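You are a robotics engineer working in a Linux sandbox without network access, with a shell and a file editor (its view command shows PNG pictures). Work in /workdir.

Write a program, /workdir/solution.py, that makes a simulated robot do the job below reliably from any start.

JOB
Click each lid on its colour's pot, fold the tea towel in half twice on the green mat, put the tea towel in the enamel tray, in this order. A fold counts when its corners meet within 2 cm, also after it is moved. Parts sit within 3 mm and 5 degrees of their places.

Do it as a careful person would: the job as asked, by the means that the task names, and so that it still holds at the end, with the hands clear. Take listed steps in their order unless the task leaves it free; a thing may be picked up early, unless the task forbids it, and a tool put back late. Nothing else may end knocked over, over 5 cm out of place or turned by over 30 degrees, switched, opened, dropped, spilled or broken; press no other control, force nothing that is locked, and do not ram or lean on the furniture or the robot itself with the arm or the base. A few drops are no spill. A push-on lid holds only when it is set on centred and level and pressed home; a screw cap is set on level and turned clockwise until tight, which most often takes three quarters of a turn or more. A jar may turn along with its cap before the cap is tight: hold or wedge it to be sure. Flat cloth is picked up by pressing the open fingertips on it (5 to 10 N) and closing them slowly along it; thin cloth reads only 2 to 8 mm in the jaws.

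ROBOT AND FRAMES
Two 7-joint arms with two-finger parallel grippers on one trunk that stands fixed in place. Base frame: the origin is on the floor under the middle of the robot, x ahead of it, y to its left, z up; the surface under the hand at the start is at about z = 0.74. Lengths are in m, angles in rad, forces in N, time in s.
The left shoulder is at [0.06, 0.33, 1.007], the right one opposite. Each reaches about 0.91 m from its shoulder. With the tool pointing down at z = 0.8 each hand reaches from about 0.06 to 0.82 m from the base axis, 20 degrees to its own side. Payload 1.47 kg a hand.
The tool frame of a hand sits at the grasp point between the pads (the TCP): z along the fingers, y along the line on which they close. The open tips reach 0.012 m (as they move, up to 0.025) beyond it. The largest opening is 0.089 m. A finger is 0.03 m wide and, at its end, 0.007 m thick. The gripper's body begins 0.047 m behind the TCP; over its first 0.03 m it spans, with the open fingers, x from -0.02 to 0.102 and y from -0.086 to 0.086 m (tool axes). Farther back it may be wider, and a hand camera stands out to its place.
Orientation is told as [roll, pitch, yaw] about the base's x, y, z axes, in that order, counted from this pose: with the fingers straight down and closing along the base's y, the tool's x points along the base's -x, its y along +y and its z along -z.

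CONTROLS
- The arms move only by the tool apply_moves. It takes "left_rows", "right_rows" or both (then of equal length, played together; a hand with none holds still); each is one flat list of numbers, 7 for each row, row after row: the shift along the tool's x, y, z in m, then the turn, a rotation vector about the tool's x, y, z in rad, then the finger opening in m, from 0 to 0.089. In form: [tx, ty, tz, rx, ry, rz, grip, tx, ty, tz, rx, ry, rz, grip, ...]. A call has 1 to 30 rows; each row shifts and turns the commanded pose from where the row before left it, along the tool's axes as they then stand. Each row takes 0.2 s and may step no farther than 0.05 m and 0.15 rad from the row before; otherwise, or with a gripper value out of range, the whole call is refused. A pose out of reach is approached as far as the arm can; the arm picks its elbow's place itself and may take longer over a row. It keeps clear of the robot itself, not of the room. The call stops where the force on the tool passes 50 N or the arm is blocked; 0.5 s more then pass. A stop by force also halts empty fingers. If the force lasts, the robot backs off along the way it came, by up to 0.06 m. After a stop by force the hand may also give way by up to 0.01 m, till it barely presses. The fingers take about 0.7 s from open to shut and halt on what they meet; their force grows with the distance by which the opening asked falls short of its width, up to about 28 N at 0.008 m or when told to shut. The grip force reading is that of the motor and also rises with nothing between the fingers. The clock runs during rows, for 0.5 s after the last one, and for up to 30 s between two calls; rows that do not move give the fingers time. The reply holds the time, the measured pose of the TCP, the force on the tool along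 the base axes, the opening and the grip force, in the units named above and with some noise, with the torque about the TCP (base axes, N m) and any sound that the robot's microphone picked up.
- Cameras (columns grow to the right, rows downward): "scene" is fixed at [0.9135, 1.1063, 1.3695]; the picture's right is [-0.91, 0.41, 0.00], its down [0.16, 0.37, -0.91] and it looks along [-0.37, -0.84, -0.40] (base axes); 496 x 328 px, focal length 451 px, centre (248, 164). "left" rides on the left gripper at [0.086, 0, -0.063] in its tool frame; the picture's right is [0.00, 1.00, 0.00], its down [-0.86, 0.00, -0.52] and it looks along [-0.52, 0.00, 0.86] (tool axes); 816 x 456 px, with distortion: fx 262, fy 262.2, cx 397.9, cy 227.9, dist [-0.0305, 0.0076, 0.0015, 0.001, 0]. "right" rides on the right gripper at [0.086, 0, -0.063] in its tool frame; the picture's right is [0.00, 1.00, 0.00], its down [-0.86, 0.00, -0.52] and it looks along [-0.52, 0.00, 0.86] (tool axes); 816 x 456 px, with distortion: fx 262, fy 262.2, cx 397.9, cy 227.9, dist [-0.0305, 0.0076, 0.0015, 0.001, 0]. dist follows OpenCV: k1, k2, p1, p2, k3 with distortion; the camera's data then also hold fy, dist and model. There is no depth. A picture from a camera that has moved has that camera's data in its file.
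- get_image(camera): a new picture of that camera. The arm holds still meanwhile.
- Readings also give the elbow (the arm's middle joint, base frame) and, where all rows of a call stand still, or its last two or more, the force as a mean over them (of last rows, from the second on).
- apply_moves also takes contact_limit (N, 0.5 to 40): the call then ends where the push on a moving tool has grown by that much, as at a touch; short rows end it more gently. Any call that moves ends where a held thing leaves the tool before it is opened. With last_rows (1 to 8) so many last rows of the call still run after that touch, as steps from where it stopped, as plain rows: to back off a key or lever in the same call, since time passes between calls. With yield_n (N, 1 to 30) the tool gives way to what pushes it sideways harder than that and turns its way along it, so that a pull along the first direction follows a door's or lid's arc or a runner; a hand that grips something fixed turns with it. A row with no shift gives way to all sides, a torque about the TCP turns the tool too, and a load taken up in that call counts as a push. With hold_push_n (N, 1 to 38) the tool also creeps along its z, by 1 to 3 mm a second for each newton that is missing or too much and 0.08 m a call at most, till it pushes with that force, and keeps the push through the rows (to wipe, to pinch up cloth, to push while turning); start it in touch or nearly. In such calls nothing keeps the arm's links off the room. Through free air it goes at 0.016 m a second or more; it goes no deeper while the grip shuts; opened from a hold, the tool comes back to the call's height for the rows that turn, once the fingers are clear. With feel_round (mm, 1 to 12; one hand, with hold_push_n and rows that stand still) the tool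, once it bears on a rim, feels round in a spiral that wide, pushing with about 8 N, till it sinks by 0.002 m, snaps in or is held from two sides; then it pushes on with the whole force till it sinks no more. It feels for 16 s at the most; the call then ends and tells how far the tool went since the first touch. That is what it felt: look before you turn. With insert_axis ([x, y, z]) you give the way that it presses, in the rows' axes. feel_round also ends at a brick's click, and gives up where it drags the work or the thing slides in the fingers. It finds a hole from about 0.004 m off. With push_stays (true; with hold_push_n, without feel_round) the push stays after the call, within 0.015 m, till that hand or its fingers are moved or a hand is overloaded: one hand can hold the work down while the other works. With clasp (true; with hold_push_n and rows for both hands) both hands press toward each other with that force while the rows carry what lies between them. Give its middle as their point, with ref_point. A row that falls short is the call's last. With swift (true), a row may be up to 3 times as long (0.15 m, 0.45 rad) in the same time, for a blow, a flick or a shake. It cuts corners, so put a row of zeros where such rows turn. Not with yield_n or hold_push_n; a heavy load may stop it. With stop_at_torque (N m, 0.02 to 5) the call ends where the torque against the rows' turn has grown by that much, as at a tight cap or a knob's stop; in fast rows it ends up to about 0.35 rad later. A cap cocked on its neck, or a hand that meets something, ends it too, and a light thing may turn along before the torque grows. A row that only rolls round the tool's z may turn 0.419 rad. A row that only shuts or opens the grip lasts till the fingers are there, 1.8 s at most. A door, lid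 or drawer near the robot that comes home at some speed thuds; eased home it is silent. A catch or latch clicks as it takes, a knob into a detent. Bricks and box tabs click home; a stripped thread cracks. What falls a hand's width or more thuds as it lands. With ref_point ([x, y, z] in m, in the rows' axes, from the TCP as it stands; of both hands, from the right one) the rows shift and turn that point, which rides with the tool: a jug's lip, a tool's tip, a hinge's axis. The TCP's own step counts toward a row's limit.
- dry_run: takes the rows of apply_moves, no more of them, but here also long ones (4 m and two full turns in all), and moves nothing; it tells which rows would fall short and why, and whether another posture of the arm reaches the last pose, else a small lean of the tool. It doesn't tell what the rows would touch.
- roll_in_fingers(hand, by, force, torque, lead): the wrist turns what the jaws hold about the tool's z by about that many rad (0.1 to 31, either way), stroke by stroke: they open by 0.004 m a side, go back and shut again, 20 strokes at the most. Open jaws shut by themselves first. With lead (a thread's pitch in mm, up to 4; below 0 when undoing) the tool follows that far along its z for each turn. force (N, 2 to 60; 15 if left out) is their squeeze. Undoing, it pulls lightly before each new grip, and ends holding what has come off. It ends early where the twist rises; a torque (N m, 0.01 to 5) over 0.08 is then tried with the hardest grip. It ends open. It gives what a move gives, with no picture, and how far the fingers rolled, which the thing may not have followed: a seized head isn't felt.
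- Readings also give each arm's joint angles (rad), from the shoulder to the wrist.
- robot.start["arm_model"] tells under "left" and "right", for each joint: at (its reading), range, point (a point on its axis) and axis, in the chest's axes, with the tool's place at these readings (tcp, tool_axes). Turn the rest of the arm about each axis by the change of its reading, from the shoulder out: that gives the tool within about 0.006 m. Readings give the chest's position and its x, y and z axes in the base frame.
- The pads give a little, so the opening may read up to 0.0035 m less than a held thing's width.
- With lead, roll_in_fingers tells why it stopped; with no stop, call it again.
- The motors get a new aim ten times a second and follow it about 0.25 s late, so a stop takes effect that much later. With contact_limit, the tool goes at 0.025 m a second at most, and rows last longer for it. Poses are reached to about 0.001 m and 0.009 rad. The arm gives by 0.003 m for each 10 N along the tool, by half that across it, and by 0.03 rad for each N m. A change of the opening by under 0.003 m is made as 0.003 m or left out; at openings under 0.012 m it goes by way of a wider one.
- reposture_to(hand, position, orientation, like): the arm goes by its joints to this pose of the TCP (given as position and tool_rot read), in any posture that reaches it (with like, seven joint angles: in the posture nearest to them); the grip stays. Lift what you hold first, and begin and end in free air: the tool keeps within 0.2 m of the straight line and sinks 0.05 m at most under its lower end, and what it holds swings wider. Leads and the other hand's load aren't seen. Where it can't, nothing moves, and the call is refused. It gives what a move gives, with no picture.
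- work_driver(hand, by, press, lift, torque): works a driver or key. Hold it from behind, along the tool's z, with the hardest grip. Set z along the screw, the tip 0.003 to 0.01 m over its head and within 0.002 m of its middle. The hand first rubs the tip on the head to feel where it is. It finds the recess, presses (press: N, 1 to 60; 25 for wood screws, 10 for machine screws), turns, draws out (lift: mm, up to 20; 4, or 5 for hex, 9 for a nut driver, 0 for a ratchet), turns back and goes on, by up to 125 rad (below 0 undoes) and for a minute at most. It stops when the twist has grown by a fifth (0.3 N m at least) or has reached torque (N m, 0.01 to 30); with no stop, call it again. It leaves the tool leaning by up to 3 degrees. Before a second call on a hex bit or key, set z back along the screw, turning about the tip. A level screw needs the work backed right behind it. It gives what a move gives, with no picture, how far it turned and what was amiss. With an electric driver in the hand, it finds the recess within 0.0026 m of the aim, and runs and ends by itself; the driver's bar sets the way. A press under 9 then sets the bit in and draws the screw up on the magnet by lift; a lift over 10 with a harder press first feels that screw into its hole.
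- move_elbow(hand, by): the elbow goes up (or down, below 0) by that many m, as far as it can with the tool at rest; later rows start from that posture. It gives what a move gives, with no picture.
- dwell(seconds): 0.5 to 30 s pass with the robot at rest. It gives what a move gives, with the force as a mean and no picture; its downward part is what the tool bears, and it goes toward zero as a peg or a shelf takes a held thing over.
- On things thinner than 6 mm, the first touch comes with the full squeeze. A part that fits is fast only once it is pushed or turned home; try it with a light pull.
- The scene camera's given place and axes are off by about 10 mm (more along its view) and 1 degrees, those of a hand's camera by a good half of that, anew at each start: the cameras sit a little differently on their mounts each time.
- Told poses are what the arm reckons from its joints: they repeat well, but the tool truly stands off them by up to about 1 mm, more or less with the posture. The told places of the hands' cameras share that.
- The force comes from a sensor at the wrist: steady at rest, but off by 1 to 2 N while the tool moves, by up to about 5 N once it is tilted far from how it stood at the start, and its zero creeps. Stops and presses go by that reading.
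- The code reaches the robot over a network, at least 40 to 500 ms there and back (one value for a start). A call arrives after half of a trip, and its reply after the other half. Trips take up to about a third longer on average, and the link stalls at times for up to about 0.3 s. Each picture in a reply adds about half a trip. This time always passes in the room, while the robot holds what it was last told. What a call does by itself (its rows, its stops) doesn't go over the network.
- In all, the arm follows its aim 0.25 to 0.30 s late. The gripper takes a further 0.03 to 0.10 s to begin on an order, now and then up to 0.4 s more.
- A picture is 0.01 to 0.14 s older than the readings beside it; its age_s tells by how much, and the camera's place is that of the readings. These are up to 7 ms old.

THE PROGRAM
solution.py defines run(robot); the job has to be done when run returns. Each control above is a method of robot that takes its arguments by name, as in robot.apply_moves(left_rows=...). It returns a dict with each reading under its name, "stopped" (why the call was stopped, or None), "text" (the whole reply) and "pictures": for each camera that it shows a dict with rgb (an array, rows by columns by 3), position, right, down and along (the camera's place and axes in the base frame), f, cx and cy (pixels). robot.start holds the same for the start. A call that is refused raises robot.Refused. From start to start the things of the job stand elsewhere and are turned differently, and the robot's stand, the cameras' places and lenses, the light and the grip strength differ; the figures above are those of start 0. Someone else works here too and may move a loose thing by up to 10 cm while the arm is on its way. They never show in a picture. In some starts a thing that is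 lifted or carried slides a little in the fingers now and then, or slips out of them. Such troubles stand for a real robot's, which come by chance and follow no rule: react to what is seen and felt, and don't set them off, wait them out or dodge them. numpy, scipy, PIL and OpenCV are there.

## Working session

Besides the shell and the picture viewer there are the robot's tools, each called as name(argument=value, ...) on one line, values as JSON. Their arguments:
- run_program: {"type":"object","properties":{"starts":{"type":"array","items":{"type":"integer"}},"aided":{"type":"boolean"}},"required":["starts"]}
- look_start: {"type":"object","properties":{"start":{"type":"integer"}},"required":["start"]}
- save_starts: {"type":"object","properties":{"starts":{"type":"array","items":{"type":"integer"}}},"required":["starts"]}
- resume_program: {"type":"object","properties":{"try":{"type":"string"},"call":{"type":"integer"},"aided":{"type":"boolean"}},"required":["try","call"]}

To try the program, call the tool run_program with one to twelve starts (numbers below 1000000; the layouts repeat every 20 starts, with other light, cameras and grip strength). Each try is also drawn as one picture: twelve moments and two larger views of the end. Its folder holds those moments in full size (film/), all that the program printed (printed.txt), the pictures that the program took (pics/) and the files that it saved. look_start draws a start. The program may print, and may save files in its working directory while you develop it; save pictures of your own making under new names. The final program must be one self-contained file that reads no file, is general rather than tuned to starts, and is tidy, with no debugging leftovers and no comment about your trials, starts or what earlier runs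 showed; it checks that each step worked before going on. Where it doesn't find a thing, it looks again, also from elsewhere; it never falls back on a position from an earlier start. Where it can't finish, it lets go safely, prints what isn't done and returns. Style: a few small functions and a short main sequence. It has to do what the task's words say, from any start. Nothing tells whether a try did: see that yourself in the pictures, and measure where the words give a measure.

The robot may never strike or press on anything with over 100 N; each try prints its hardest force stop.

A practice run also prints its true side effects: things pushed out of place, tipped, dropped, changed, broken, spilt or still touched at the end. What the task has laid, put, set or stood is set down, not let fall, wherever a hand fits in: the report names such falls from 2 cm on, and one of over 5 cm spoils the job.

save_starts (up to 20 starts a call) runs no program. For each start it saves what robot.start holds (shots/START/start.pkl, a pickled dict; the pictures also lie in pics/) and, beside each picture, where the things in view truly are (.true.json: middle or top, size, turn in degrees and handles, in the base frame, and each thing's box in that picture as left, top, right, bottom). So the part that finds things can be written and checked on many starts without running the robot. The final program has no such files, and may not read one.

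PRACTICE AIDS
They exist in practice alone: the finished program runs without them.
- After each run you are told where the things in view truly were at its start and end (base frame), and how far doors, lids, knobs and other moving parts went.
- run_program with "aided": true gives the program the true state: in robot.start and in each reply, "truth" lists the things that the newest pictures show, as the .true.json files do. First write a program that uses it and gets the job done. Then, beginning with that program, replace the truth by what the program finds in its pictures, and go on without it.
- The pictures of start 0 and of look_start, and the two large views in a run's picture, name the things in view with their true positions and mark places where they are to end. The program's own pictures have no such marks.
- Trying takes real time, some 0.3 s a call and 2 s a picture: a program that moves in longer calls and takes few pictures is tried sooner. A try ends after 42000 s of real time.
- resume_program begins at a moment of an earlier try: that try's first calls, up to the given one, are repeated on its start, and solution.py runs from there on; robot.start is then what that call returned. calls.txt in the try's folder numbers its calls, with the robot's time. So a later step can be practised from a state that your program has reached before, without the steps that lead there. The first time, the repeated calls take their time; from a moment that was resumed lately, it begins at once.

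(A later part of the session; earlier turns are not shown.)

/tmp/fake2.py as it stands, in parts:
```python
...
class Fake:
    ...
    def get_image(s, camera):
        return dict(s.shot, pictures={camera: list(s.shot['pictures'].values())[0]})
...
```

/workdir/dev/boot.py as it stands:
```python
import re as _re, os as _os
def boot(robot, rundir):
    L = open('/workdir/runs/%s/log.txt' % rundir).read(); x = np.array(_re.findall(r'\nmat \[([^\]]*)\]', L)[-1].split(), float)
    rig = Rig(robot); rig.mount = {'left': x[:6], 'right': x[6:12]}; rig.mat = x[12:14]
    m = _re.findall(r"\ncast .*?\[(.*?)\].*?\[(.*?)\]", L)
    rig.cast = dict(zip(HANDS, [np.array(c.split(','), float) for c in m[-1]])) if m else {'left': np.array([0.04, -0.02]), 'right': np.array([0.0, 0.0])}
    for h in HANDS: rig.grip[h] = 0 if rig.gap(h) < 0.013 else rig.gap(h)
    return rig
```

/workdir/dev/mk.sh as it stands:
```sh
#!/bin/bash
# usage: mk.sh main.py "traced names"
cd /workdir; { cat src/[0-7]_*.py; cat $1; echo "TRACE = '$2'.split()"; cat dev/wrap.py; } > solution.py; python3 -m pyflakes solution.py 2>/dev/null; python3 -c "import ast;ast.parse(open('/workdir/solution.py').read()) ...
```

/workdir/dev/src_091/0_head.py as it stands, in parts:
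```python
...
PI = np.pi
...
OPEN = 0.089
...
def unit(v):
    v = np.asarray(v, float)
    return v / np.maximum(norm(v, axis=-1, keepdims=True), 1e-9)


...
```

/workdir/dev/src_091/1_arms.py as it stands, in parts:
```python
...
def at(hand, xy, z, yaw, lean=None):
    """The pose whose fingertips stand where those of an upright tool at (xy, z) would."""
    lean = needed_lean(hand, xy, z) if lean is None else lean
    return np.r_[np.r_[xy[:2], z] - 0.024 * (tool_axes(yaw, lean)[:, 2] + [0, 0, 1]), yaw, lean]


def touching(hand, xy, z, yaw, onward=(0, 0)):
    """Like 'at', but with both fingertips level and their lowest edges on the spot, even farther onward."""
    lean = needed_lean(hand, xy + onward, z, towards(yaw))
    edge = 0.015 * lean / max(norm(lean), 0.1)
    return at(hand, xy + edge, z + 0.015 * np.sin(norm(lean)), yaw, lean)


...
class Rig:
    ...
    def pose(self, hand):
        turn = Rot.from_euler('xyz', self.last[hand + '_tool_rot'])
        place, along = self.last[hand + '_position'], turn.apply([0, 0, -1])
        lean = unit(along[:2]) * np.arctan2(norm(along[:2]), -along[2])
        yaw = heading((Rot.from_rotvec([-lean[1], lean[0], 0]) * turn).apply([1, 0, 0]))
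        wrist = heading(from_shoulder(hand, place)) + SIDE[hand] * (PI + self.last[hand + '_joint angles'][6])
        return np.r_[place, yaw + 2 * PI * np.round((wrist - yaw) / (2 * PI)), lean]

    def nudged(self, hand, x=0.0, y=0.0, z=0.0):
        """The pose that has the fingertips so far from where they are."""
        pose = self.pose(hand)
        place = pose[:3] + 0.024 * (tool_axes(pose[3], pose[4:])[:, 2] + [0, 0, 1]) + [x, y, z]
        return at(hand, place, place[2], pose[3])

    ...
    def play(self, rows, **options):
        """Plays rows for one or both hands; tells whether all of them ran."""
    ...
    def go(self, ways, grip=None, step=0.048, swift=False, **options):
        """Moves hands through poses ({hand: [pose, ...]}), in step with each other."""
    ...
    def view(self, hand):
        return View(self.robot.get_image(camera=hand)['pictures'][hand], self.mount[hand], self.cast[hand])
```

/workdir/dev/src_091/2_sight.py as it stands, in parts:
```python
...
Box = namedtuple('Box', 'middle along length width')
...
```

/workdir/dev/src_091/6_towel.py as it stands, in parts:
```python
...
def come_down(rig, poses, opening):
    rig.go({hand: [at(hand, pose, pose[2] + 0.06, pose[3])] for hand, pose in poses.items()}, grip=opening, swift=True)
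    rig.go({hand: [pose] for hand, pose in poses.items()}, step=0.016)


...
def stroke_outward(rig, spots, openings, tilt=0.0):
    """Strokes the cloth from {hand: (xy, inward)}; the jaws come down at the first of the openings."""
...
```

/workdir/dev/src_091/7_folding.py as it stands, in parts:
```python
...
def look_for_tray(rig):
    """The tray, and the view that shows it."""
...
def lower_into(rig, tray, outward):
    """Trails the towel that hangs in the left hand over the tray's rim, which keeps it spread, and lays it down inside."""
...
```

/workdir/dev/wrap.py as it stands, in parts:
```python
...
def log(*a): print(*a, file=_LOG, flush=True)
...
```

View /workdir/dev/v.png

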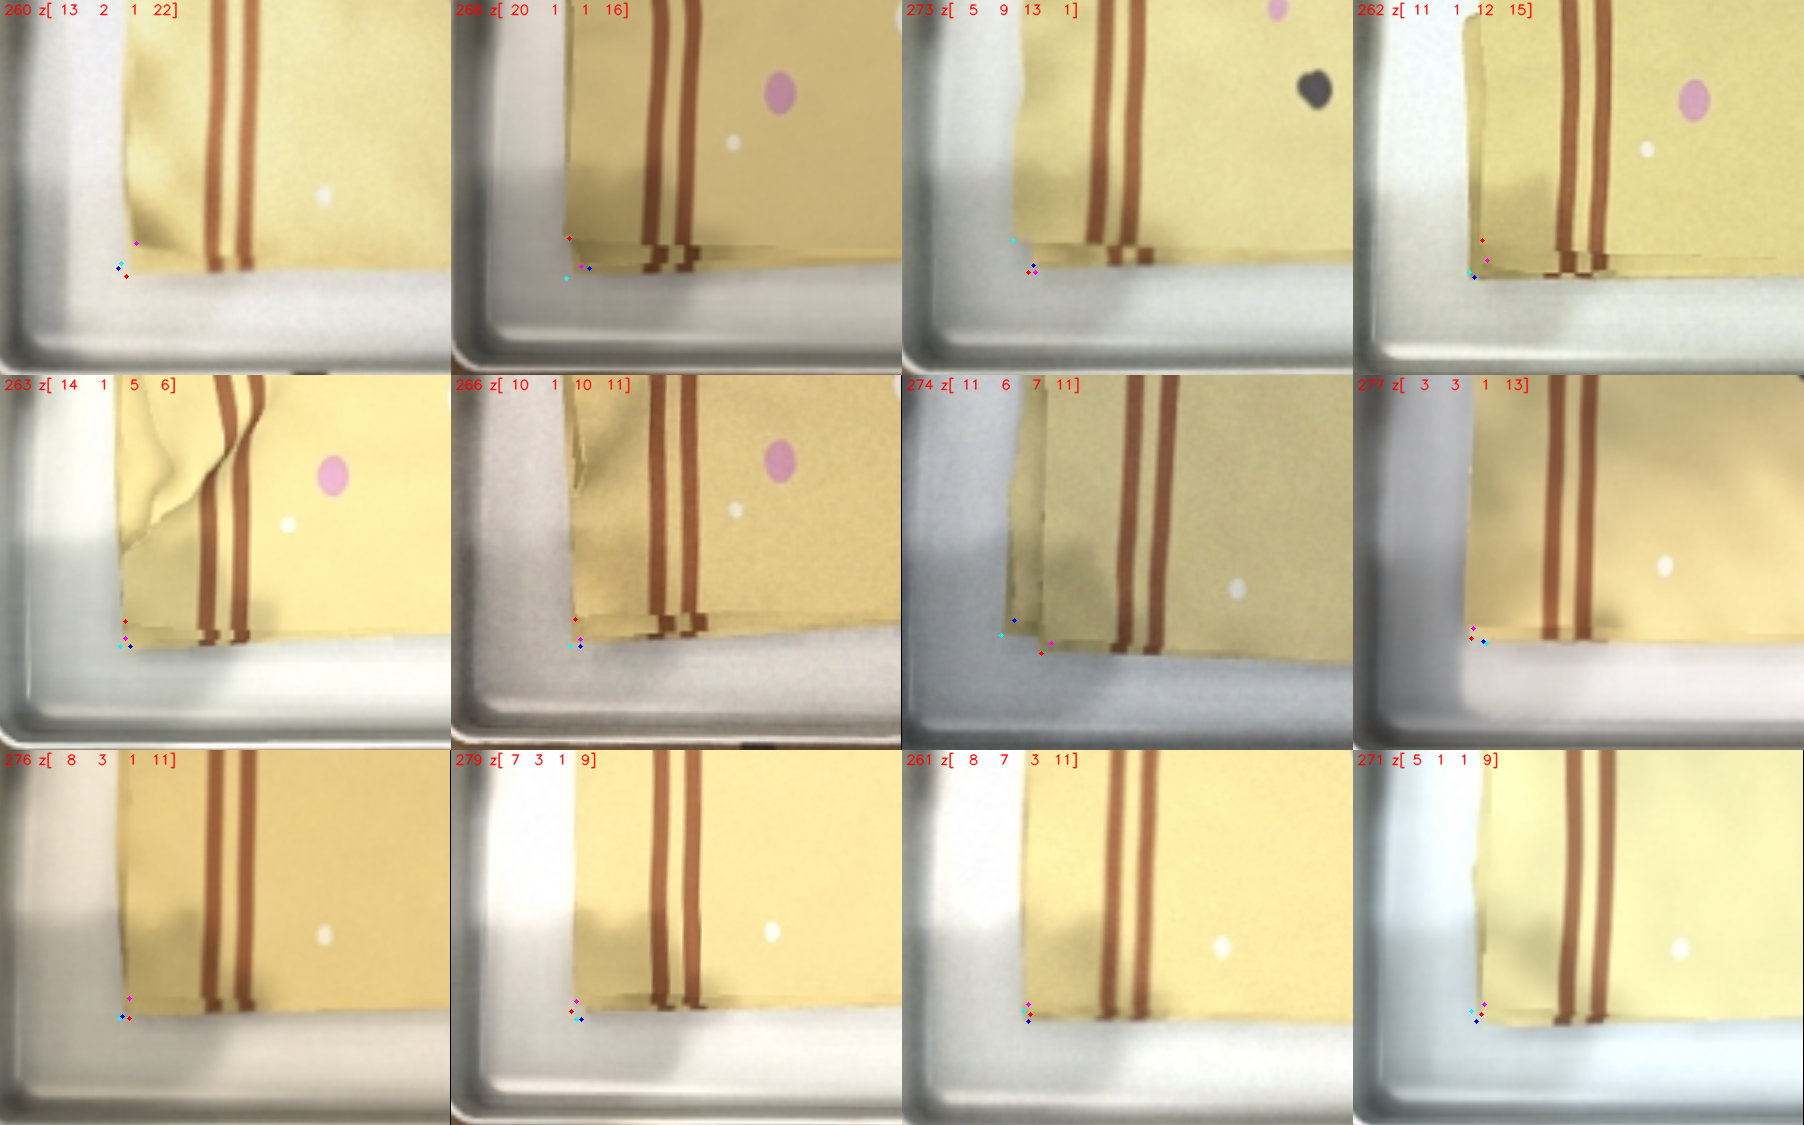

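```bash
cd /workdir; cat > /tmp/st.py <<'E'
import sys,re,numpy as np,glob
def C(l):
    m=re.search(r' C(\[\[.*\]\])',l)
    if m: return np.array(eval(m.group(1)),float)
    m=re.search(r'shot\d+_\w+ (\[\[.*\]\])',l)
    if m: return np.array(eval(m.group(1)))*1e3
rows={}
for d in sorted(glob.glob('/workdir/runs/08[789]_*')+glob.glob('/workdir/runs/091_*')):
    last=None;S=None
    for l in open(d+'/log.txt'):
        c=C(l)
        if c is not None: last=c
        if l.startswith('> fold_first'):
            r=last-last.mean(0); o=[int(np.argmax(r[:,:2]@w)) for w in((-1,1),(1,1),(1,-1),(-1,-1))]; S={}; st=None
        if S is None: continue
        if l.startswith('< fold_first'): S['0 F1']=last[o]
        if l.startswith('> lay_in_tray'): S['1 F2']=last[o]; st='a'
        if st and l.startswith('> take_overhang'): S['2 edge']=last[o]; st='3 take'; k=0
        elif st and l.startswith('> hand_over'): st='4 hand'; k=0
        elif st and l.startswith('> lower_into'): st='5 lower'; k=0
        elif st and st!='a' and c is not None and 'shot' not in l: k+=1; S['%s%d'%(st,k)]=last[o]
        if l.startswith('< lower_into'):
            if max(np.linalg.norm(a-b) for a in last for b in last)<26 and len(S)==19:
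                for kk,v in S.items(): rows.setdefault(kk,[]).append(v-v[0])
            else: print(d[-12:],len(S))
            S=None
np.set_printoptions(precision=1,suppress=True,linewidth=200,floatmode='fixed',sign=' ')
for k,v in rows.items():
    v=np.array(v)[:,1:]; print('%-9s'%k,len(v),' '.join('(%5.1f %5.1f %5.1f)'%tuple(x) for x in v.mean(0)),' sd',' '.join('(%3.1f %3.1f %3.1f)'%tuple(x) for x in v.std(0)))
E
python3 /tmp/st.py; sed -n '/^> lay_in_tray/,$p' runs/091_start273/log.txt | cut -c1-330
```

```text
088_start238 19
089_start254 19
089_start254 19
091_start274 19
0 F1      43 (  3.3  -2.2   5.3) (  4.0 -434.3   2.7) (  0.7 -436.4  -0.7)  sd (3.5 3.9 3.6) (3.8 4.0 6.1) (4.3 2.3 4.3)
1 F2      43 (  3.3  -1.9   3.4) (  0.7  -0.8   7.2) ( -3.3  -1.5  11.9)  sd (3.1 3.5 2.7) (5.2 4.0 3.6) (5.4 6.3 6.2)
2 edge    43 ( -1.5  -4.9   3.1) ( -0.3  -4.4   9.0) ( -1.0  -1.1  14.9)  sd (4.1 3.3 3.8) (4.1 4.7 5.2) (6.4 4.3 8.1)
3 take1   43 ( -1.5  -4.9   3.1) ( -0.3  -4.4   9.0) ( -1.0  -1.1  14.9)  sd (4.1 3.3 3.8) (4.1 4.7 5.2) (6.4 4.3 8.1)
3 take2   43 ( -1.5  -4.9   3.1) ( -0.3  -4.4   9.0) ( -1.0  -1.1  14.8)  sd (4.0 3.3 3.9) (4.1 4.7 5.2) (6.4 4.3 7.9)
3 take3   43 ( -1.7  -3.1   5.9) ( -1.1  -1.3   9.3) ( -2.4   2.8  11.8)  sd (3.4 3.5 3.4) (4.2 4.7 5.7) (6.9 5.9 6.5)
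3 take4   43 ( -2.0  -4.0   5.6) ( -0.9  -3.6   7.1) ( -2.6  -2.9   8.0)  sd (2.8 2.1 2.6) (4.1 3.1 3.4) (7.2 3.4 4.2)
4 hand1   43 ( -0.8  -7.8   1.2) ( -1.9  -8.4   2.2) ( -2.8  -9.7   0.7)  sd (0.4 2.9 3.2) (0.6 4.2 4.4) (0.7 5.7 6.8)
4 hand2   43 ( -0.8  -7.8   1.2) ( -1.8  -8.3   2.3) ( -2.8  -9.7   0.7)  sd (0.4 2.9 3.3) (0.6 4.2 4.4) (0.7 5.7 6.7)
4 hand3   43 ( -0.8  -7.8   1.3) ( -1.8  -8.3   2.2) ( -2.9  -9.7   0.7)  sd (0.4 2.9 3.2) (0.6 4.2 4.4) (0.7 5.7 6.7)
4 hand4   43 ( -0.8  -7.9   1.3) ( -2.0  -8.4   2.3) ( -2.9  -9.8   0.8)  sd (0.4 3.0 3.2) (0.6 4.2 4.4) (0.6 5.7 6.7)
4 hand5   43 ( -1.5  -7.8   1.5) ( -5.1  -9.0   2.6) ( -9.1 -11.2   0.7)  sd (3.0 2.9 2.9) (4.7 4.0 4.3) (4.4 5.9 6.2)
4 hand6   43 ( -2.0  -8.1   1.7) ( -6.4  -9.3   3.1) (-11.6 -11.7   1.3)  sd (5.1 3.5 3.2) (6.9 4.0 5.0) (7.9 6.7 5.8)
4 hand7   43 ( -2.3  -8.0   1.4) ( -6.5  -9.0   2.9) (-11.6 -11.6   1.1)  sd (5.7 4.0 3.1) (7.3 4.4 5.2) (8.3 7.1 6.0)
5 lower1  43 ( -6.4   1.2  -4.9) ( -6.1   7.1  -7.7) ( -4.2  11.5 -12.8)  sd (2.9 3.7 3.5) (4.2 5.8 5.3) (4.2 6.4 8.1)
5 lower2  43 ( -6.0   2.1  -5.5) ( -5.7   7.9  -8.4) ( -4.5  11.0 -13.1)  sd (3.1 3.8 3.9) (4.9 5.5 5.2) (3.8 5.2 8.1)
5 lower3  43 ( -5.9   2.9  -5.5) ( -5.6   8.8  -8.8) ( -4.6  11.7 -13.2)  sd (3.4 3.9 3.8) (5.0 5.3 5.2) (3.6 5.0 8.0)
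5 lower4  43 ( -6.1   1.3  -5.3) ( -6.5   4.2  -8.3) ( -6.2   5.1 -13.2)  sd (3.2 3.5 3.3) (5.0 4.2 4.9) (3.4 5.1 7.1)
5 lower5  43 ( -6.0  -0.5  -3.3) ( -6.9   1.8  -6.7) ( -7.6   1.2  -9.7)  sd (2.9 3.7 3.5) (5.0 4.4 4.5) (4.1 6.5 3.9)
> lay_in_tray ([0.4225, -0.2621], [0.0004, 1.0], 0.2196, 0.1598)
> slide_to_edge ([0.4225, -0.2621], [0.0004, 1.0], 0.2196, 0.1598), 0.3500, [1.0, 0.0], 0
  #323 t=645.6 real 1 r [0.4226, -0.2616, 0.8222] [0.0, 0.0, -3.14] F[-0.6, -0.1, 0.1] gap 0.0844 0.1 Q[[0.0,-0.5,0.1],[0.5,-0.1,-0.3]]   D[6, 9, 7, 15, 10, 10] Z[10, 4, 1, 12] C[[499,-158,750],[502,-160,744],[498,-152,741],[496,-163,752]]
  #324 t=647.0 real 2 r [0.4232, -0.2624, 0.7621] [0.0, 0.0, -3.14] F[-0.3, -0.1, 0.7] gap 0.0844 0.0 Q[[0.0,-0.5,0.1],[0.5,0.1,-0.3]]   D[6, 9, 7, 15, 10, 10] Z[10, 4, 1, 12] C[[499,-158,750],[502,-160,744],[498,-152,741],[496,-163,752]]
  #325 t=648.8 real 5 r [0.4231, -0.2621, 0.7573] [0.0, 0.0, -3.14] F[-1.7, 0.1, 5.1] gap 0.0851 1.3 Q[[0.0,-0.5,0.1],[0.5,0.1,-0.3]] {'hold_push_n': 5}  D[7, 9, 6, 15, 9, 9] Z[9, 4, 1, 11] C[[499,-157,749],[502,-160,744],[498,-152,741],[496,-163,751]]
  #326 t=653.8 real 22 r [0.3514, -0.5139, 0.7571] [0.0, -0.0, 1.57] F[0.4, 1.5, 5.3] gap 0.0851 1.9 Q[[0.0,-0.5,0.1],[0.2,0.1,-0.7]] {'hold_push_n': 5}  D[6, 10, 10, 17, 12, 13] Z[3, -7, -7, 6] C[[456,-590,743],[453,-590,733],[462,-585,733],[451,-587,746]]
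  #327 t=655.9 real 4 l [0.401, 0.2799, 1.0203] [-0.0, -0.0, 3.14] F[0.1, -0.5, -0.9] gap 0.0888 0.1 r [0.2691, -0.5146, 0.9496] [0.0, 0.35, -3.14] F[-0.5, -0.3, 0.4] gap 0.0888 0.2 Q[[0.0,-0.5,0.1],[0.0,-1.3,-0.8]]   D[6, 10, 10, 17, 12, 13] Z[3, -7, -7, 6] C[[456,-590,743],[453,-590,733],[462,-585,733],[451,-587,746]]
  #328 shot056_right [[0.456, -0.59, 0.743], [0.453, -0.59, 0.733], [0.462, -0.585, 0.733], [0.451, -0.587, 0.746]] open 0.26 d [6, 10, 10, 17, 12, 13]
< slide_to_edge ([0.3521, -0.5123], [1.0, -0.0042], 0.2196, 0.1598)
  #329 t=657.4 real 1 l [0.451, 0.2706, 0.9857] [-0.0, 0.45, 3.14] F[0.0, -0.3, -1.4] gap 0.0888 0.1 Q[[0.0,-0.6,0.2],[0.0,-1.3,-0.8]]   D[6, 10, 10, 17, 12, 13] Z[3, -7, -7, 6] C[[456,-590,743],[453,-590,733],[462,-585,733],[451,-587,746]]
  #330 shot057_left [[0.456, -0.59, 0.743], [0.453, -0.59, 0.733], [0.462, -0.585, 0.733], [0.451, -0.587, 0.746]] open 0.26 d [6, 10, 10, 17, 12, 13]
> find_tray 
< find_tray ([0.5502, 0.2696], [-0.0014, 1.0], 0.2959, 0.2317)
> take_overhang 0.4365, -6.2832
  #331 t=660.1 real 2 r [0.4365, -0.6042, 0.8467] [0.75, 0.01, -0.0] F[-0.9, -0.2, 0.5] gap 0.0747 0.1 Q[[0.0,-0.6,0.2],[1.7,-0.7,-2.4]]   D[6, 10, 10, 17, 12, 13] Z[3, -7, -7, 6] C[[456,-590,743],[453,-590,733],[462,-585,733],[451,-587,746]]
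  #332 t=661.9 real 2 r [0.4363, -0.5601, 0.7496] [0.75, -0.0, 0.0] F[-1.0, -0.2, 0.4] gap 0.0747 0.1 Q[[0.0,-0.6,0.2],[1.7,-0.8,-2.4]]   D[6, 10, 10, 17, 12, 13] Z[3, -7, -7, 6] C[[456,-590,743],[453,-590,733],[462,-585,733],[451,-587,746]]
  #333 t=663.1 real 5 r [0.437, -0.5588, 0.7808] [0.75, -0.0, 0.0] F[-0.7, -0.2, 0.3] gap 0.0747 0.1 Q[[0.0,-0.6,0.2],[1.7,-0.8,-2.4]]   D[7, 9, 3, 14, 8, 7] Z[21, 20, 15, 24] C[[455,-587,761],[452,-588,760],[460,-585,755],[449,-583,764]]
  #334 t=666.1 real 15 r [0.4367, -0.5893, 0.7643] [0.76, -0.0, -0.0] F[-0.8, 0.8, 3.8] gap 0.0060 11.7 Q[[0.0,-0.6,0.2],[1.7,-0.9,-2.4]]   D[6, 11, 3, 16, 10, 5] Z[25, 23, 17, 28] C[[454,-590,765],[451,-590,763],[459,-585,757],[448,-590,768]]
< take_overhang None
> hand_over 0.4365, 0.0000
  #335 t=671.5 real 29 r [0.4485, -0.0344, 1.0255] [0.0, -0.84, 1.57] F[-0.4, -0.5, 0.0] gap 0.0048 7.6 Q[[0.0,-0.6,0.2],[1.8,1.0,-2.0]]   D[6, 14, 3, 18, 13, 4] Z[298, 295, 298, 294] C[[448,-25,1038],[449,-26,1035],[450,-12,1038],[447,-30,1034]]
  #336 t=673.1 real 9 l [0.45, 0.0968, 1.1074] [-0.0, -0.72, -1.57] F[1.3, -1.1, -0.7] gap 0.0600 0.1 Q[[0.0,-0.3,0.2],[1.8,1.0,-2.0]]   D[7, 13, 3, 18, 12, 5] Z[298, 295, 298, 294] C[[449,-25,1038],[450,-26,1035],[450,-13,1038],[448,-31,1034]]
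  #337 t=674.9 real 8 l [0.4504, 0.0143, 1.0139] [0.0, -0.72, -1.57] F[1.1, -0.8, -1.0] gap 0.0600 0.2 Q[[0.1,-0.1,0.3],[1.8,1.0,-2.0]]   D[6, 14, 3, 18, 13, 5] Z[298, 295, 298, 294] C[[449,-25,1038],[450,-26,1035],[450,-12,1038],[447,-30,1034]]
  #338 t=688.5 real 80 l [0.4492, 0.0171, 1.0168] [-0.0, -0.72, -1.58] F[-1.2, -1.4, -0.6] gap 0.0053 7.0 Q[[0.1,-0.1,0.3],[1.8,1.0,-2.0]]   D[6, 14, 3, 18, 13, 4] Z[298, 295, 298, 294] C[[449,-25,1038],[450,-26,1035],[451,-12,1038],[448,-30,1034]]
  #339 t=689.5 real 5 r [0.4493, -0.0344, 1.0255] [0.0, -0.84, 1.57] F[-0.7, -0.5, 0.4] gap 0.0200 0.0 Q[[0.1,-0.1,0.3],[1.8,1.0,-2.0]]   D[10, 14, 2, 23, 14, 11] Z[297, 295, 297, 292] C[[454,-25,1037],[456,-25,1035],[456,-11,1037],[448,-32,1032]]
  #340 t=691.0 real 7 r [0.4501, -0.0818, 1.0711] [0.01, -0.85, 1.57] F[-0.5, -0.2, 0.2] gap 0.0200 0.1 Q[[0.1,-0.1,0.3],[1.8,0.9,-2.1]]   D[11, 13, 3, 24, 14, 13] Z[296, 294, 296, 291] C[[457,-24,1036],[460,-23,1034],[460,-10,1036],[451,-32,1031]]
  #341 t=692.6 real 8 r [0.3499, -0.4693, 1.0506] [-0.01, 0.01, -3.14] F[-0.1, -0.3, 0.3] gap 0.0200 0.1 Q[[0.1,-0.1,0.3],[1.7,0.8,-2.5]]   D[10, 13, 5, 23, 14, 12] Z[296, 293, 296, 291] C[[457,-24,1036],[461,-23,1033],[460,-10,1036],[452,-32,1031]]
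< hand_over None
> lower_into ([0.5502, 0.2696], [-0.0014, 1.0], 0.2959, 0.2317), 0.0000
  #342 t=695.6 real 16 l [0.522, 0.0035, 1.0133] [0.61, -0.0, -3.14] F[1.1, -0.9, -0.9] gap 0.0053 7.1 Q[[0.1,0.1,0.3],[1.7,0.8,-2.5]]   D[8, 14, 8, 23, 16, 14] Z[258, 261, 271, 250] C[[477,3,998],[477,-5,1001],[487,-1,1011],[479,5,990]]
  #343 t=700.0 real 29 l [0.5231, 0.3379, 0.8035] [0.6, 0.0, -3.14] F[0.9, -1.0, -0.6] gap 0.0053 7.1 Q[[-0.3,0.4,0.0],[1.7,0.8,-2.5]]   D[9, 15, 6, 24, 17, 13] Z[48, 50, 62, 39] C[[476,338,788],[477,332,790],[486,334,802],[479,340,779]]
  #344 t=701.8 real 11 l [0.5214, 0.3637, 0.7895] [0.6, 0.0, -3.14] F[0.9, -1.2, -0.3] gap 0.0053 6.6 Q[[-0.3,0.4,0.0],[1.7,0.8,-2.5]] {'contact_limit': 6}  D[11, 15, 4, 25, 17, 13] Z[35, 36, 48, 24] C[[475,364,775],[476,360,776],[485,359,788],[478,366,764]]
  #345 t=702.8 real 6 l [0.5212, 0.3632, 0.7895] [0.6, -0.0, -3.14] F[0.9, -1.1, -0.7] gap 0.0161 0.0 Q[[-0.3,0.4,0.0],[1.7,0.8,-2.5]]   D[12, 16, 5, 28, 19, 15] Z[32, 35, 46, 20] C[[474,367,772],[477,364,775],[488,368,786],[477,367,760]]
  #346 t=704.8 real 7 l [0.5218, 0.3974, 0.8354] [0.3, 0.0, -3.14] F[0.6, -0.6, -0.7] gap 0.0161 0.1 Q[[-0.2,0.2,-0.1],[1.7,0.8,-2.5]]   D[5, 13, 5, 19, 16, 8] Z[18, 22, 26, 14] C[[473,370,758],[476,368,762],[486,376,766],[473,367,754]]
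< lower_into None
  #347 t=706.0 real 1 l [0.4508, 0.2704, 0.9857] [0.0, 0.45, -3.14] F[-0.4, -0.1, -2.1] gap 0.0161 0.1 Q[[0.1,-0.6,0.1],[1.7,0.8,-2.5]]   D[5, 13, 5, 19, 16, 8] Z[18, 22, 26, 14] C[[473,370,758],[476,368,762],[486,376,766],[473,367,754]]
  #348 shot058_left [[0.473, 0.37, 0.758], [0.476, 0.368, 0.762], [0.486, 0.376, 0.766], [0.473, 0.367, 0.754]] open 0.26 d [5, 13, 5, 19, 16, 8]
> find_tray 
< find_tray ([0.5499, 0.2691], [-0.0002, 1.0], 0.2959, 0.2319)
> folded <(365, 2)>, 0.2165, 0.0250
< folded ([0.5565, 0.2668], [-0.0203, 0.9998], 0.2152, 0.1584)
> top_layer_off ([0.5565, 0.2668], [-0.0203, 0.9998], 0.2152, 0.1584), [0.5543, 0.3744], 0.7610
< top_layer_off 0.0050
< lay_in_tray None
```

```bash
cd /workdir; python3 dev/tab.py runs/087_* runs/088_* runs/089_* runs/091_* > /tmp/tab.txt; python3 - <<'E'
import re,numpy as np
F=[];T=[];Z=[];N=[]
for l in open('/tmp/tab.txt'):
    if ' T ' in l:
        g=re.findall(r'\(([^)]*)\)',l); v=np.array([list(map(int,x.split(','))) for x in g[1:]])
        if abs(v).max()<45 and 'lay_in' not in l or l.startswith(('087_211 z (  1','088_238 z (  1,  6')): F.append(np.r_[[[0,0,0]],v[:3]]);T.append(np.r_[[[0,0,0]],v[3:]]);Z.append(list(map(int,g[0].split(','))));N.append(l[:7])
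F=np.array(F,float);T=np.array(T,float);Z=np.array(Z)
def mx(A): return np.linalg.norm(A[:,:,None]-A[:,None],axis=-1).max((1,2))
print(len(T))
for d1,d2,dy in((0,0,0),(3,0,0),(0,3,0),(3,3,0),(3,5,0),(4,6,0),(2,4,0),(3,4,-1),(3,4,1),(4,8,0)):
    t=T.copy();f=F.copy(); t[:,1:3,0]+=d1;t[:,2:,0]+=d2;f[:,1:3,0]-=d1;f[:,2:,0]-=d2; t[:,2:,1]+=dy
    a,b=mx(t),mx(f); print(d1,d2,dy,'T mean %.1f'%a.mean(),np.sort(a)[-7:].round(),' F2 mean %.1f'%b.mean(),np.sort(b)[-9:].round())
h=T[:,:,2].max(1)-T[:,:,2].min(1)
print('stack',np.sort(h))
for n,z,hh,f in sorted(zip(N,Z.tolist(),h,F[:,3,2]),key=lambda x:-x[2])[:16]: print(n,z,hh,f)
A=np.c_[Z,np.ones(len(Z))]; print(np.linalg.lstsq(A,h,rcond=None)[0].round(2), np.corrcoef(F[:,3,2],h)[0,1])
E
grep -A1 '^> smooth \|^< corner_lift' runs/091_start260/log.txt | grep 'smooth\|corner_lift' | grep -v '^> corner' | cut -c1-200 | tail -14; grep  '^> smooth \|^< corner_lift' runs/091_start268/log.txt | cut -c1-200 | tail -9
```

```text
41
0 0 0 T mean 14.5 [18. 18. 19. 20. 23. 25. 25.]  F2 mean 15.0 [18. 18. 19. 20. 20. 25. 27. 38. 38.]
3 0 0 T mean 14.4 [18. 18. 19. 20. 23. 24. 25.]  F2 mean 14.8 [17. 17. 18. 19. 20. 25. 27. 38. 38.]
0 3 0 T mean 13.1 [16. 17. 18. 18. 22. 23. 23.]  F2 mean 16.2 [19. 19. 20. 21. 22. 27. 29. 39. 39.]
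3 3 0 T mean 13.0 [16. 17. 18. 18. 22. 22. 23.]  F2 mean 15.7 [18. 18. 19. 19. 21. 26. 28. 39. 39.]
3 5 0 T mean 12.5 [16. 17. 17. 18. 22. 22. 22.]  F2 mean 16.7 [19. 20. 20. 21. 23. 27. 29. 40. 40.]
4 6 0 T mean 12.4 [16. 16. 17. 18. 21. 22. 22.]  F2 mean 17.3 [20. 20. 20. 21. 23. 27. 29. 40. 41.]
2 4 0 T mean 12.7 [16. 17. 17. 18. 22. 22. 22.]  F2 mean 16.3 [19. 19. 19. 21. 22. 27. 29. 39. 40.]
3 4 -1 T mean 12.7 [16. 17. 17. 18. 22. 22. 22.]  F2 mean 16.2 [18. 19. 19. 20. 22. 27. 29. 39. 40.]
3 4 1 T mean 12.8 [16. 17. 17. 18. 22. 22. 23.]  F2 mean 16.2 [18. 19. 19. 20. 22. 27. 29. 39. 40.]
4 8 0 T mean 12.6 [16. 16. 16. 18. 21. 22. 22.]  F2 mean 18.5 [21. 21. 22. 23. 25. 28. 30. 41. 42.]
stack [ 3.  5.  5.  6.  6.  6.  6.  6.  7.  7.  7.  7.  8.  8.  8.  8.  8.  9.
  9.  9.  9. 10. 10. 10. 10. 10. 10. 11. 11. 11. 12. 12. 13. 13. 14. 14.
 14. 15. 18. 19. 21.]
091_260 [11, 1, 1, 1] 21.0 8.0
091_268 [7, 1, 1, 13] 19.0 21.0
087_211 [14, 1, 1, 8] 18.0 35.0
089_249 [5, 1, 6, 5] 15.0 16.0
087_203 [2, 1, 4, 1] 14.0 14.0
088_234 [6, 2, 1, 1] 14.0 13.0
091_262 [1, 1, 4, 6] 14.0 9.0
089_244 [4, 2, 1, 1] 13.0 13.0
091_263 [3, 1, 1, 1] 13.0 7.0
091_273 [1, 1, 6, 2] 12.0 11.0
091_277 [7, 6, 1, 1] 12.0 11.0
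087_201 [3, 4, 1, 1] 11.0 10.0
087_214 [3, 1, 1, 1] 11.0 12.0
088_229 [3, 1, 5, 2] 11.0 8.0
087_205 [1, 3, 1, 1] 10.0 13.0
088_239 [1, 2, 1, 1] 10.0 13.0
[ 0.8  -0.35  0.13  0.32  8.26] 0.34564080257369034
< corner_lift ([0.3657, 0.0125], 0.0046)
< corner_lift ([0.3481, -0.4186], 0.0074)
< corner_lift ([0.3471, -0.4185], 0.0076)
< corner_lift ([0.335, -0.4326], 0.0081)
< corner_lift ([0.3318, -0.437], 0.0080)
< smooth False
> smooth {left: ([0.3728, 0.0123], [0.6815, -0.7318]), right: ([0.3691, -0.4054], [0.7318, 0.6815])}, -1, 0.0040
< corner_lift ([0.3561, 0.0209], 0.0076)
< corner_lift ([0.3435, -0.4075], 0.0004)
< smooth True
> smooth {left: ([0.6676, 0.0116], [-0.7305, -0.683]), right: ([0.6488, -0.4208], [-0.683, 0.7305])}, 1, 0.0040
< corner_lift ([0.6712, 0.0155], -0.0000)
< corner_lift ([0.6604, -0.4192], 0.0001)
< smooth True
< corner_lift ([0.6453, 0.0184], 0.0052)
< corner_lift ([0.6722, -0.4173], 0.0068)
> smooth {left: ([0.4125, 0.0614], [0.5976, -0.8018]), right: ([0.3513, -0.3621], [0.8018, 0.5976])}, -1, 0.0060
> smooth {left: ([0.3596, 0.009], [0.7067, -0.7075]), right: ([0.37, -0.4083], [0.7075, 0.7067])}, -1, 0.0080
< corner_lift ([0.3566, 0.008], 0.0052)
< corner_lift ([0.3505, -0.4223], 0.0089)
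> smooth {left: ([0.6663, 0.0002], [-0.7129, -0.7013]), right: ([0.6605, -0.4219], [-0.7013, 0.7129])}, 1, 0.0080
< corner_lift ([0.6684, 0.0062], -0.0000)
< corner_lift ([0.669, -0.4304], 0.0010)
```

```bash
cd /workdir; cat > /tmp/s2.py <<'E'
import glob,re,numpy as np
for d in sorted(glob.glob('/workdir/runs/089_*')+glob.glob('/workdir/runs/091_*')):
    cur=None
    for l in open(d+'/log.txt'):
        if l.startswith('> smooth '):
            edge=int(re.search(r'\}, (-?1)',l).group(1)); cur={}; hands=re.findall(r'(left|right):',l); n=0
        elif cur is not None and l.startswith('> corner_lift'):
            y=eval(re.search(r'\), (\[.*?\]), (\[.*?\])',l).group(2))[1]; h='L' if y<0 else 'R'
        elif cur is not None and l.startswith('< corner_lift'):
            m=re.search(r'\], (\S+)\)',l); cur.setdefault(h,[]).append(round(1e3*float(m.group(1))) if m else None)
        elif l.startswith('< smooth '):
            if any(len(v)>1 or v[0] is None for v in cur.values()) or 'False' in l: print(d[-12:],'near' if edge<0 else 'far ',cur,'' if 'True' in l else 'FAIL')
            cur=None
E
python3 /tmp/s2.py; grep -n 'MISHAP\|^< folded\|^< top_layer' runs/091_start274/log.txt runs/091_start268/log.txt | cut -c1-200
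```

```text
089_start244 far  {'L': [15, 9], 'R': [3]} 
089_start244 far  {'L': [5], 'R': [14, 9, 8, 7]} FAIL
089_start244 near {'L': [2], 'R': [5, 4]} 
089_start244 near {'L': [7, 6, 5], 'R': [3]} 
089_start244 near {} FAIL
089_start244 far  {'L': [14, 8], 'R': [0]} 
089_start244 near {'L': [1], 'R': [13, 13, 11, 11]} FAIL
089_start245 near {'L': [4], 'R': [14, 13, 13, 14]} FAIL
089_start245 near {'L': [8, 4], 'R': [0]} 
089_start245 near {'L': [1], 'R': [11, 11, 12, 11]} FAIL
089_start247 near {'L': [0], 'R': [7, 4]} 
089_start247 far  {'L': [16, 8], 'R': [0]} 
089_start249 near {'L': [4], 'R': [9, 8, 4]} 
089_start252 far  {'L': [4], 'R': [7, 6]} 
089_start253 near {'L': [0], 'R': [11, 10, 9, 10]} FAIL
089_start253 near {'L': [11, 9, 10, 8], 'R': [7, 13, 0]} FAIL
089_start253 near {'L': [-1], 'R': [9, 9, 9, 9]} FAIL
089_start253 near {'L': [9, 10, 9, 10], 'R': [4]} FAIL
089_start253 near {'L': [0], 'R': [7, 7, 8, 10]} FAIL
089_start253 near {'L': [11, 9, 10, 10], 'R': [0]} FAIL
089_start253 near {'L': [13, 12, 12, 13], 'R': [0]} FAIL
089_start253 near {'L': [0], 'R': [7, 8, 8, 9]} FAIL
089_start253 near {'L': [8, 11, 12, 13], 'R': [0]} FAIL
089_start254 near {'L': [7, 3], 'R': [0]} 
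089_start254 far  {} FAIL
089_start254 far  {'L': [4], 'R': [11, 8, 8, 8]} FAIL
089_start254 near {'L': [9, 2], 'R': [1]} 
089_start254 far  {'L': [17, 16, 16], 'R': [7, 5]} FAIL
089_start254 far  {'L': [7], 'R': [8, 8, 8, 7]} FAIL
089_start254 near {'L': [10, 2], 'R': [6, 3]} 
089_start254 near {'L': [4], 'R': [6, 3]} 
089_start254 far  {'L': [None], 'R': [3]} FAIL
089_start254 near {'L': [11, 4], 'R': [0]} 
089_start258 near {'L': [2], 'R': [8, 12, 4]} 
089_start258 far  {'L': [4], 'R': [10, 6]} 
089_start258 near {'R': [6, 16, 0]} 
089_start259 near {'L': [-1], 'R': [7, 10, 13, 12]} FAIL
091_start260 near {'L': [9, 8, 7, 8], 'R': [2]} FAIL
091_start260 near {'L': [5], 'R': [7, 8, 8, 8]} FAIL
091_start262 near {'L': [1], 'R': [6, 4]} 
091_start263 far  {'L': [15, 0], 'R': [-1]} 
091_start266 far  {'L': [13, 5], 'R': [4]} 
091_start268 near {'L': [0], 'R': [12, 12, 11, 11]} FAIL
091_start268 near {'L': [1], 'R': [10, 11, 12, 13]} FAIL
091_start268 far  {'L': [13, 13, 12, 12], 'R': [6]} FAIL
091_start268 near {} FAIL
091_start274 near {'L': [0], 'R': [8, 11, 11, 8]} FAIL
091_start274 far  {'L': [6], 'R': [24, 20, 12, 6]} 
runs/091_start274/log.txt:606:< folded ([0.6119, -0.1396], [-0.0064, 1.0], 0.4367, 0.1579)
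runs/091_start274/log.txt:632:< folded ([0.6123, -0.2074], [-0.0148, 0.9999], 0.2230, 0.1588)
runs/091_start274/log.txt:634:< top_layer_off 0.0040
runs/091_start274/log.txt:676:< folded ([0.8036, 0.3124], [-0.0103, 0.9999], 0.2171, 0.1604)
runs/091_start274/log.txt:678:< top_layer_off 0.0140
runs/091_start274/log.txt:679:! MISHAP lay_in_tray the towel does not lie folded in the tray
runs/091_start274/log.txt:1211:< folded ([0.6123, -0.1498], [-0.0042, 1.0], 0.4415, 0.1586)
runs/091_start274/log.txt:1237:< folded ([0.6103, -0.1918], [0.0078, 1.0], 0.2226, 0.1593)
runs/091_start274/log.txt:1239:< top_layer_off 0.0160
runs/091_start274/log.txt:1240:! MISHAP fold_second the ends of the second fold do not meet
runs/091_start274/log.txt:1779:< folded ([0.6126, -0.1489], [-0.0049, 1.0], 0.4395, 0.1587)
runs/091_start274/log.txt:1805:< folded ([0.6138, -0.2106], [-0.0174, 0.9998], 0.2233, 0.1615)
runs/091_start274/log.txt:1807:< top_layer_off 0.0030
runs/091_start274/log.txt:1849:< folded ([0.8007, 0.31], [0.051, 0.9987], 0.2172, 0.1588)
runs/091_start274/log.txt:1851:< top_layer_off 0.0150
runs/091_start274/log.txt:1852:! MISHAP lay_in_tray the towel does not lie folded in the tray
runs/091_start268/log.txt:580:< folded None
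runs/091_start268/log.txt:581:! MISHAP fold_first the edges of the first fold do not meet
runs/091_start268/log.txt:1081:< folded ([0.458, -0.2019], [0.0037, 1.0], 0.4391, 0.1576)
runs/091_start268/log.txt:1107:< folded ([0.4215, -0.2645], [0.0003, 1.0], 0.2201, 0.1603)
runs/091_start268/log.txt:1109:< top_layer_off 0.0100
runs/091_start268/log.txt:1151:< folded ([0.5546, 0.2698], [-0.037, 0.9993], 0.2146, 0.1586)
runs/091_start268/log.txt:1153:< top_layer_off 0.0070
```

```bash
cd /workdir; python3 dev/rounds.py 12 0.0037 091_start274
```

```text
(no output)
```

View /workdir/dev/v.png

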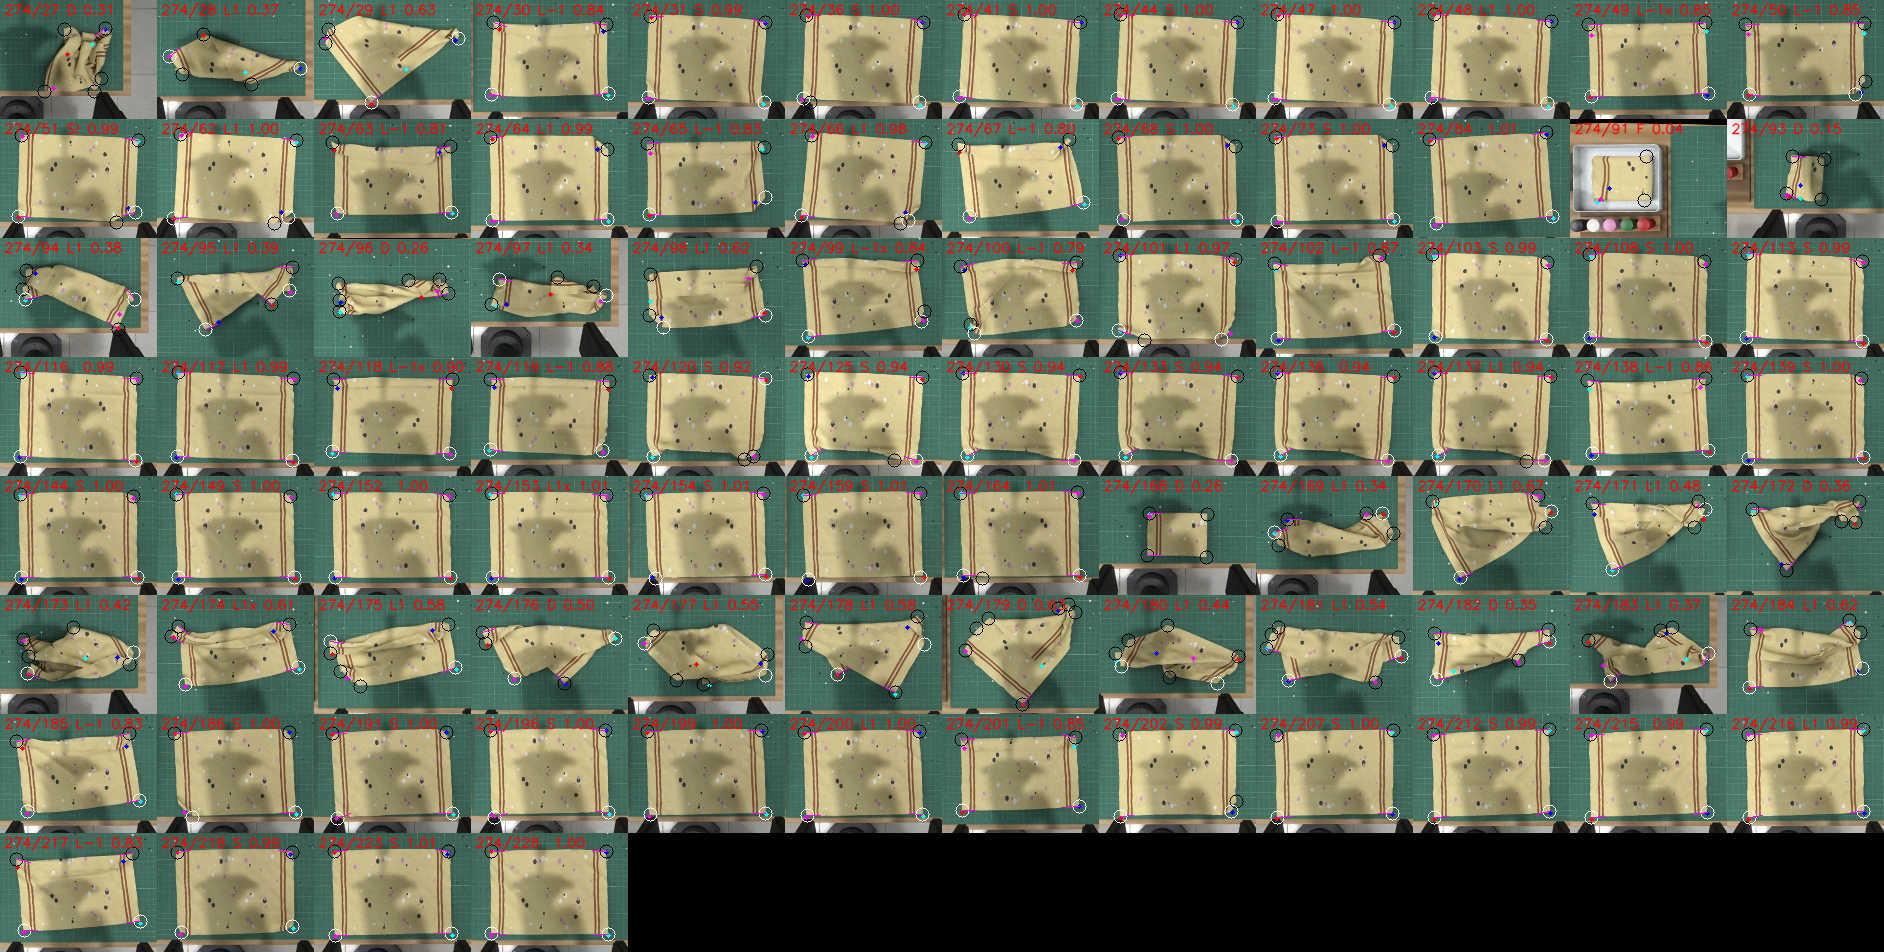

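```bash
cd /workdir; for s in 260 273; do grep -B2 -A1 '^> lower_into' runs/091_start$s/log.txt | cut -c1-120; done
cat > dev/x1.py <<'E'
def corners_of(rig):
    r = rig.robot.get_image(camera='left'); return np.array([x for x in r['truth'] if x['name'] == 'tea towel'][0]['own_corners'])
def report(rig, tag):
    C = corners_of(rig); print('%-12s max %.0f 2d %.0f' % (tag, 1e3 * max(norm(a - b) for a in C for b in C), 1e3 * max(norm((a - b)[:2]) for a in C for b in C)), np.round(1e3 * (C - [0, 0, 0.753])).astype(int).tolist()); return C
def run(robot):
    global TABLE
    rig = boot(robot, '091_start' + _os.getcwd().split('start')[-1]); rig.grip['left'] = 0
    tray = Box(rig.mat + [0.05, 0.49], np.array([0., 1]), 0.296, 0.232)
    lower_into(rig, tray, 0.0); look_for_tray(rig); C = report(rig, 'laid')
    tip = C[:, :2].min(0) * [1, 0] + C[:, :2].max(0) * [0, 1]; inward = unit([1., -1.])
    for yaw, way in ((1.5 * PI, np.array([0, -1.])), (1.75 * PI, inward)):
        for d in (0.0, 0.09):
            rig.go({'left': [at('left', tip + d * way + 0.02 * inward, 0.83, yaw)]}, grip=OPEN, swift=True); rig.view('left')
    TABLE = 0.757
    def up(): rig.go({'left': [at('left', tip + 0.05 * inward, 0.85, rig.pose('left')[3])]})
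    stroke_outward(rig, {'left': (tip + 0.04 * inward, inward)}, (0.014, 0.07), 0.035); up(); report(rig, 'pull')
    come_down(rig, {'left': touching('left', tip + 0.018 * inward, TABLE + 0.035, rig.pose('left')[3])}, 0.02)
    rig.play({'left': [[0] * 6 + [0.02]] * 30}, hold_push_n=25); report(rig, 'pressed'); rig.go({'left': [rig.nudged('left', z=0.04)]}); up(); report(rig, 'press')
    for inset in (0.043, 0.035):
        stroke_outward(rig, {'left': (tip + inset * inward, inward)}, (0.014, 0.044, 0.023, 0.07), 0); up(); report(rig, 'bend')
E
cat dev/boot.py dev/x1.py > /tmp/x1.py; dev/mk.sh /tmp/x1.py "lower_into stroke_outward"
```

```text
  #351 t=689.6 real 8 r [0.3507, -0.4698, 1.0504] [-0.01, 0.01, -3.14] F[0.4, 0.3, 0.2] gap 0.0203 0.0 Q[[0.0,-0.2,0.4],
< hand_over None
> lower_into ([0.5497, 0.2673], [0.0, 1.0], 0.2979, 0.2319), 0.0000
  #352 t=692.7 real 18 l [0.5213, -0.0, 1.0131] [0.6, -0.0, 3.14] F[-0.2, 1.1, 0.6] gap 0.0043 26.9 Q[[0.1,0.1,0.4],[0.6
  #341 t=692.6 real 8 r [0.3499, -0.4693, 1.0506] [-0.01, 0.01, -3.14] F[-0.1, -0.3, 0.3] gap 0.0200 0.1 Q[[0.1,-0.1,0.3
< hand_over None
> lower_into ([0.5502, 0.2696], [-0.0014, 1.0], 0.2959, 0.2317), 0.0000
  #342 t=695.6 real 16 l [0.522, 0.0035, 1.0133] [0.61, -0.0, -3.14] F[1.1, -0.9, -0.9] gap 0.0053 7.1 Q[[0.1,0.1,0.3],[
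```

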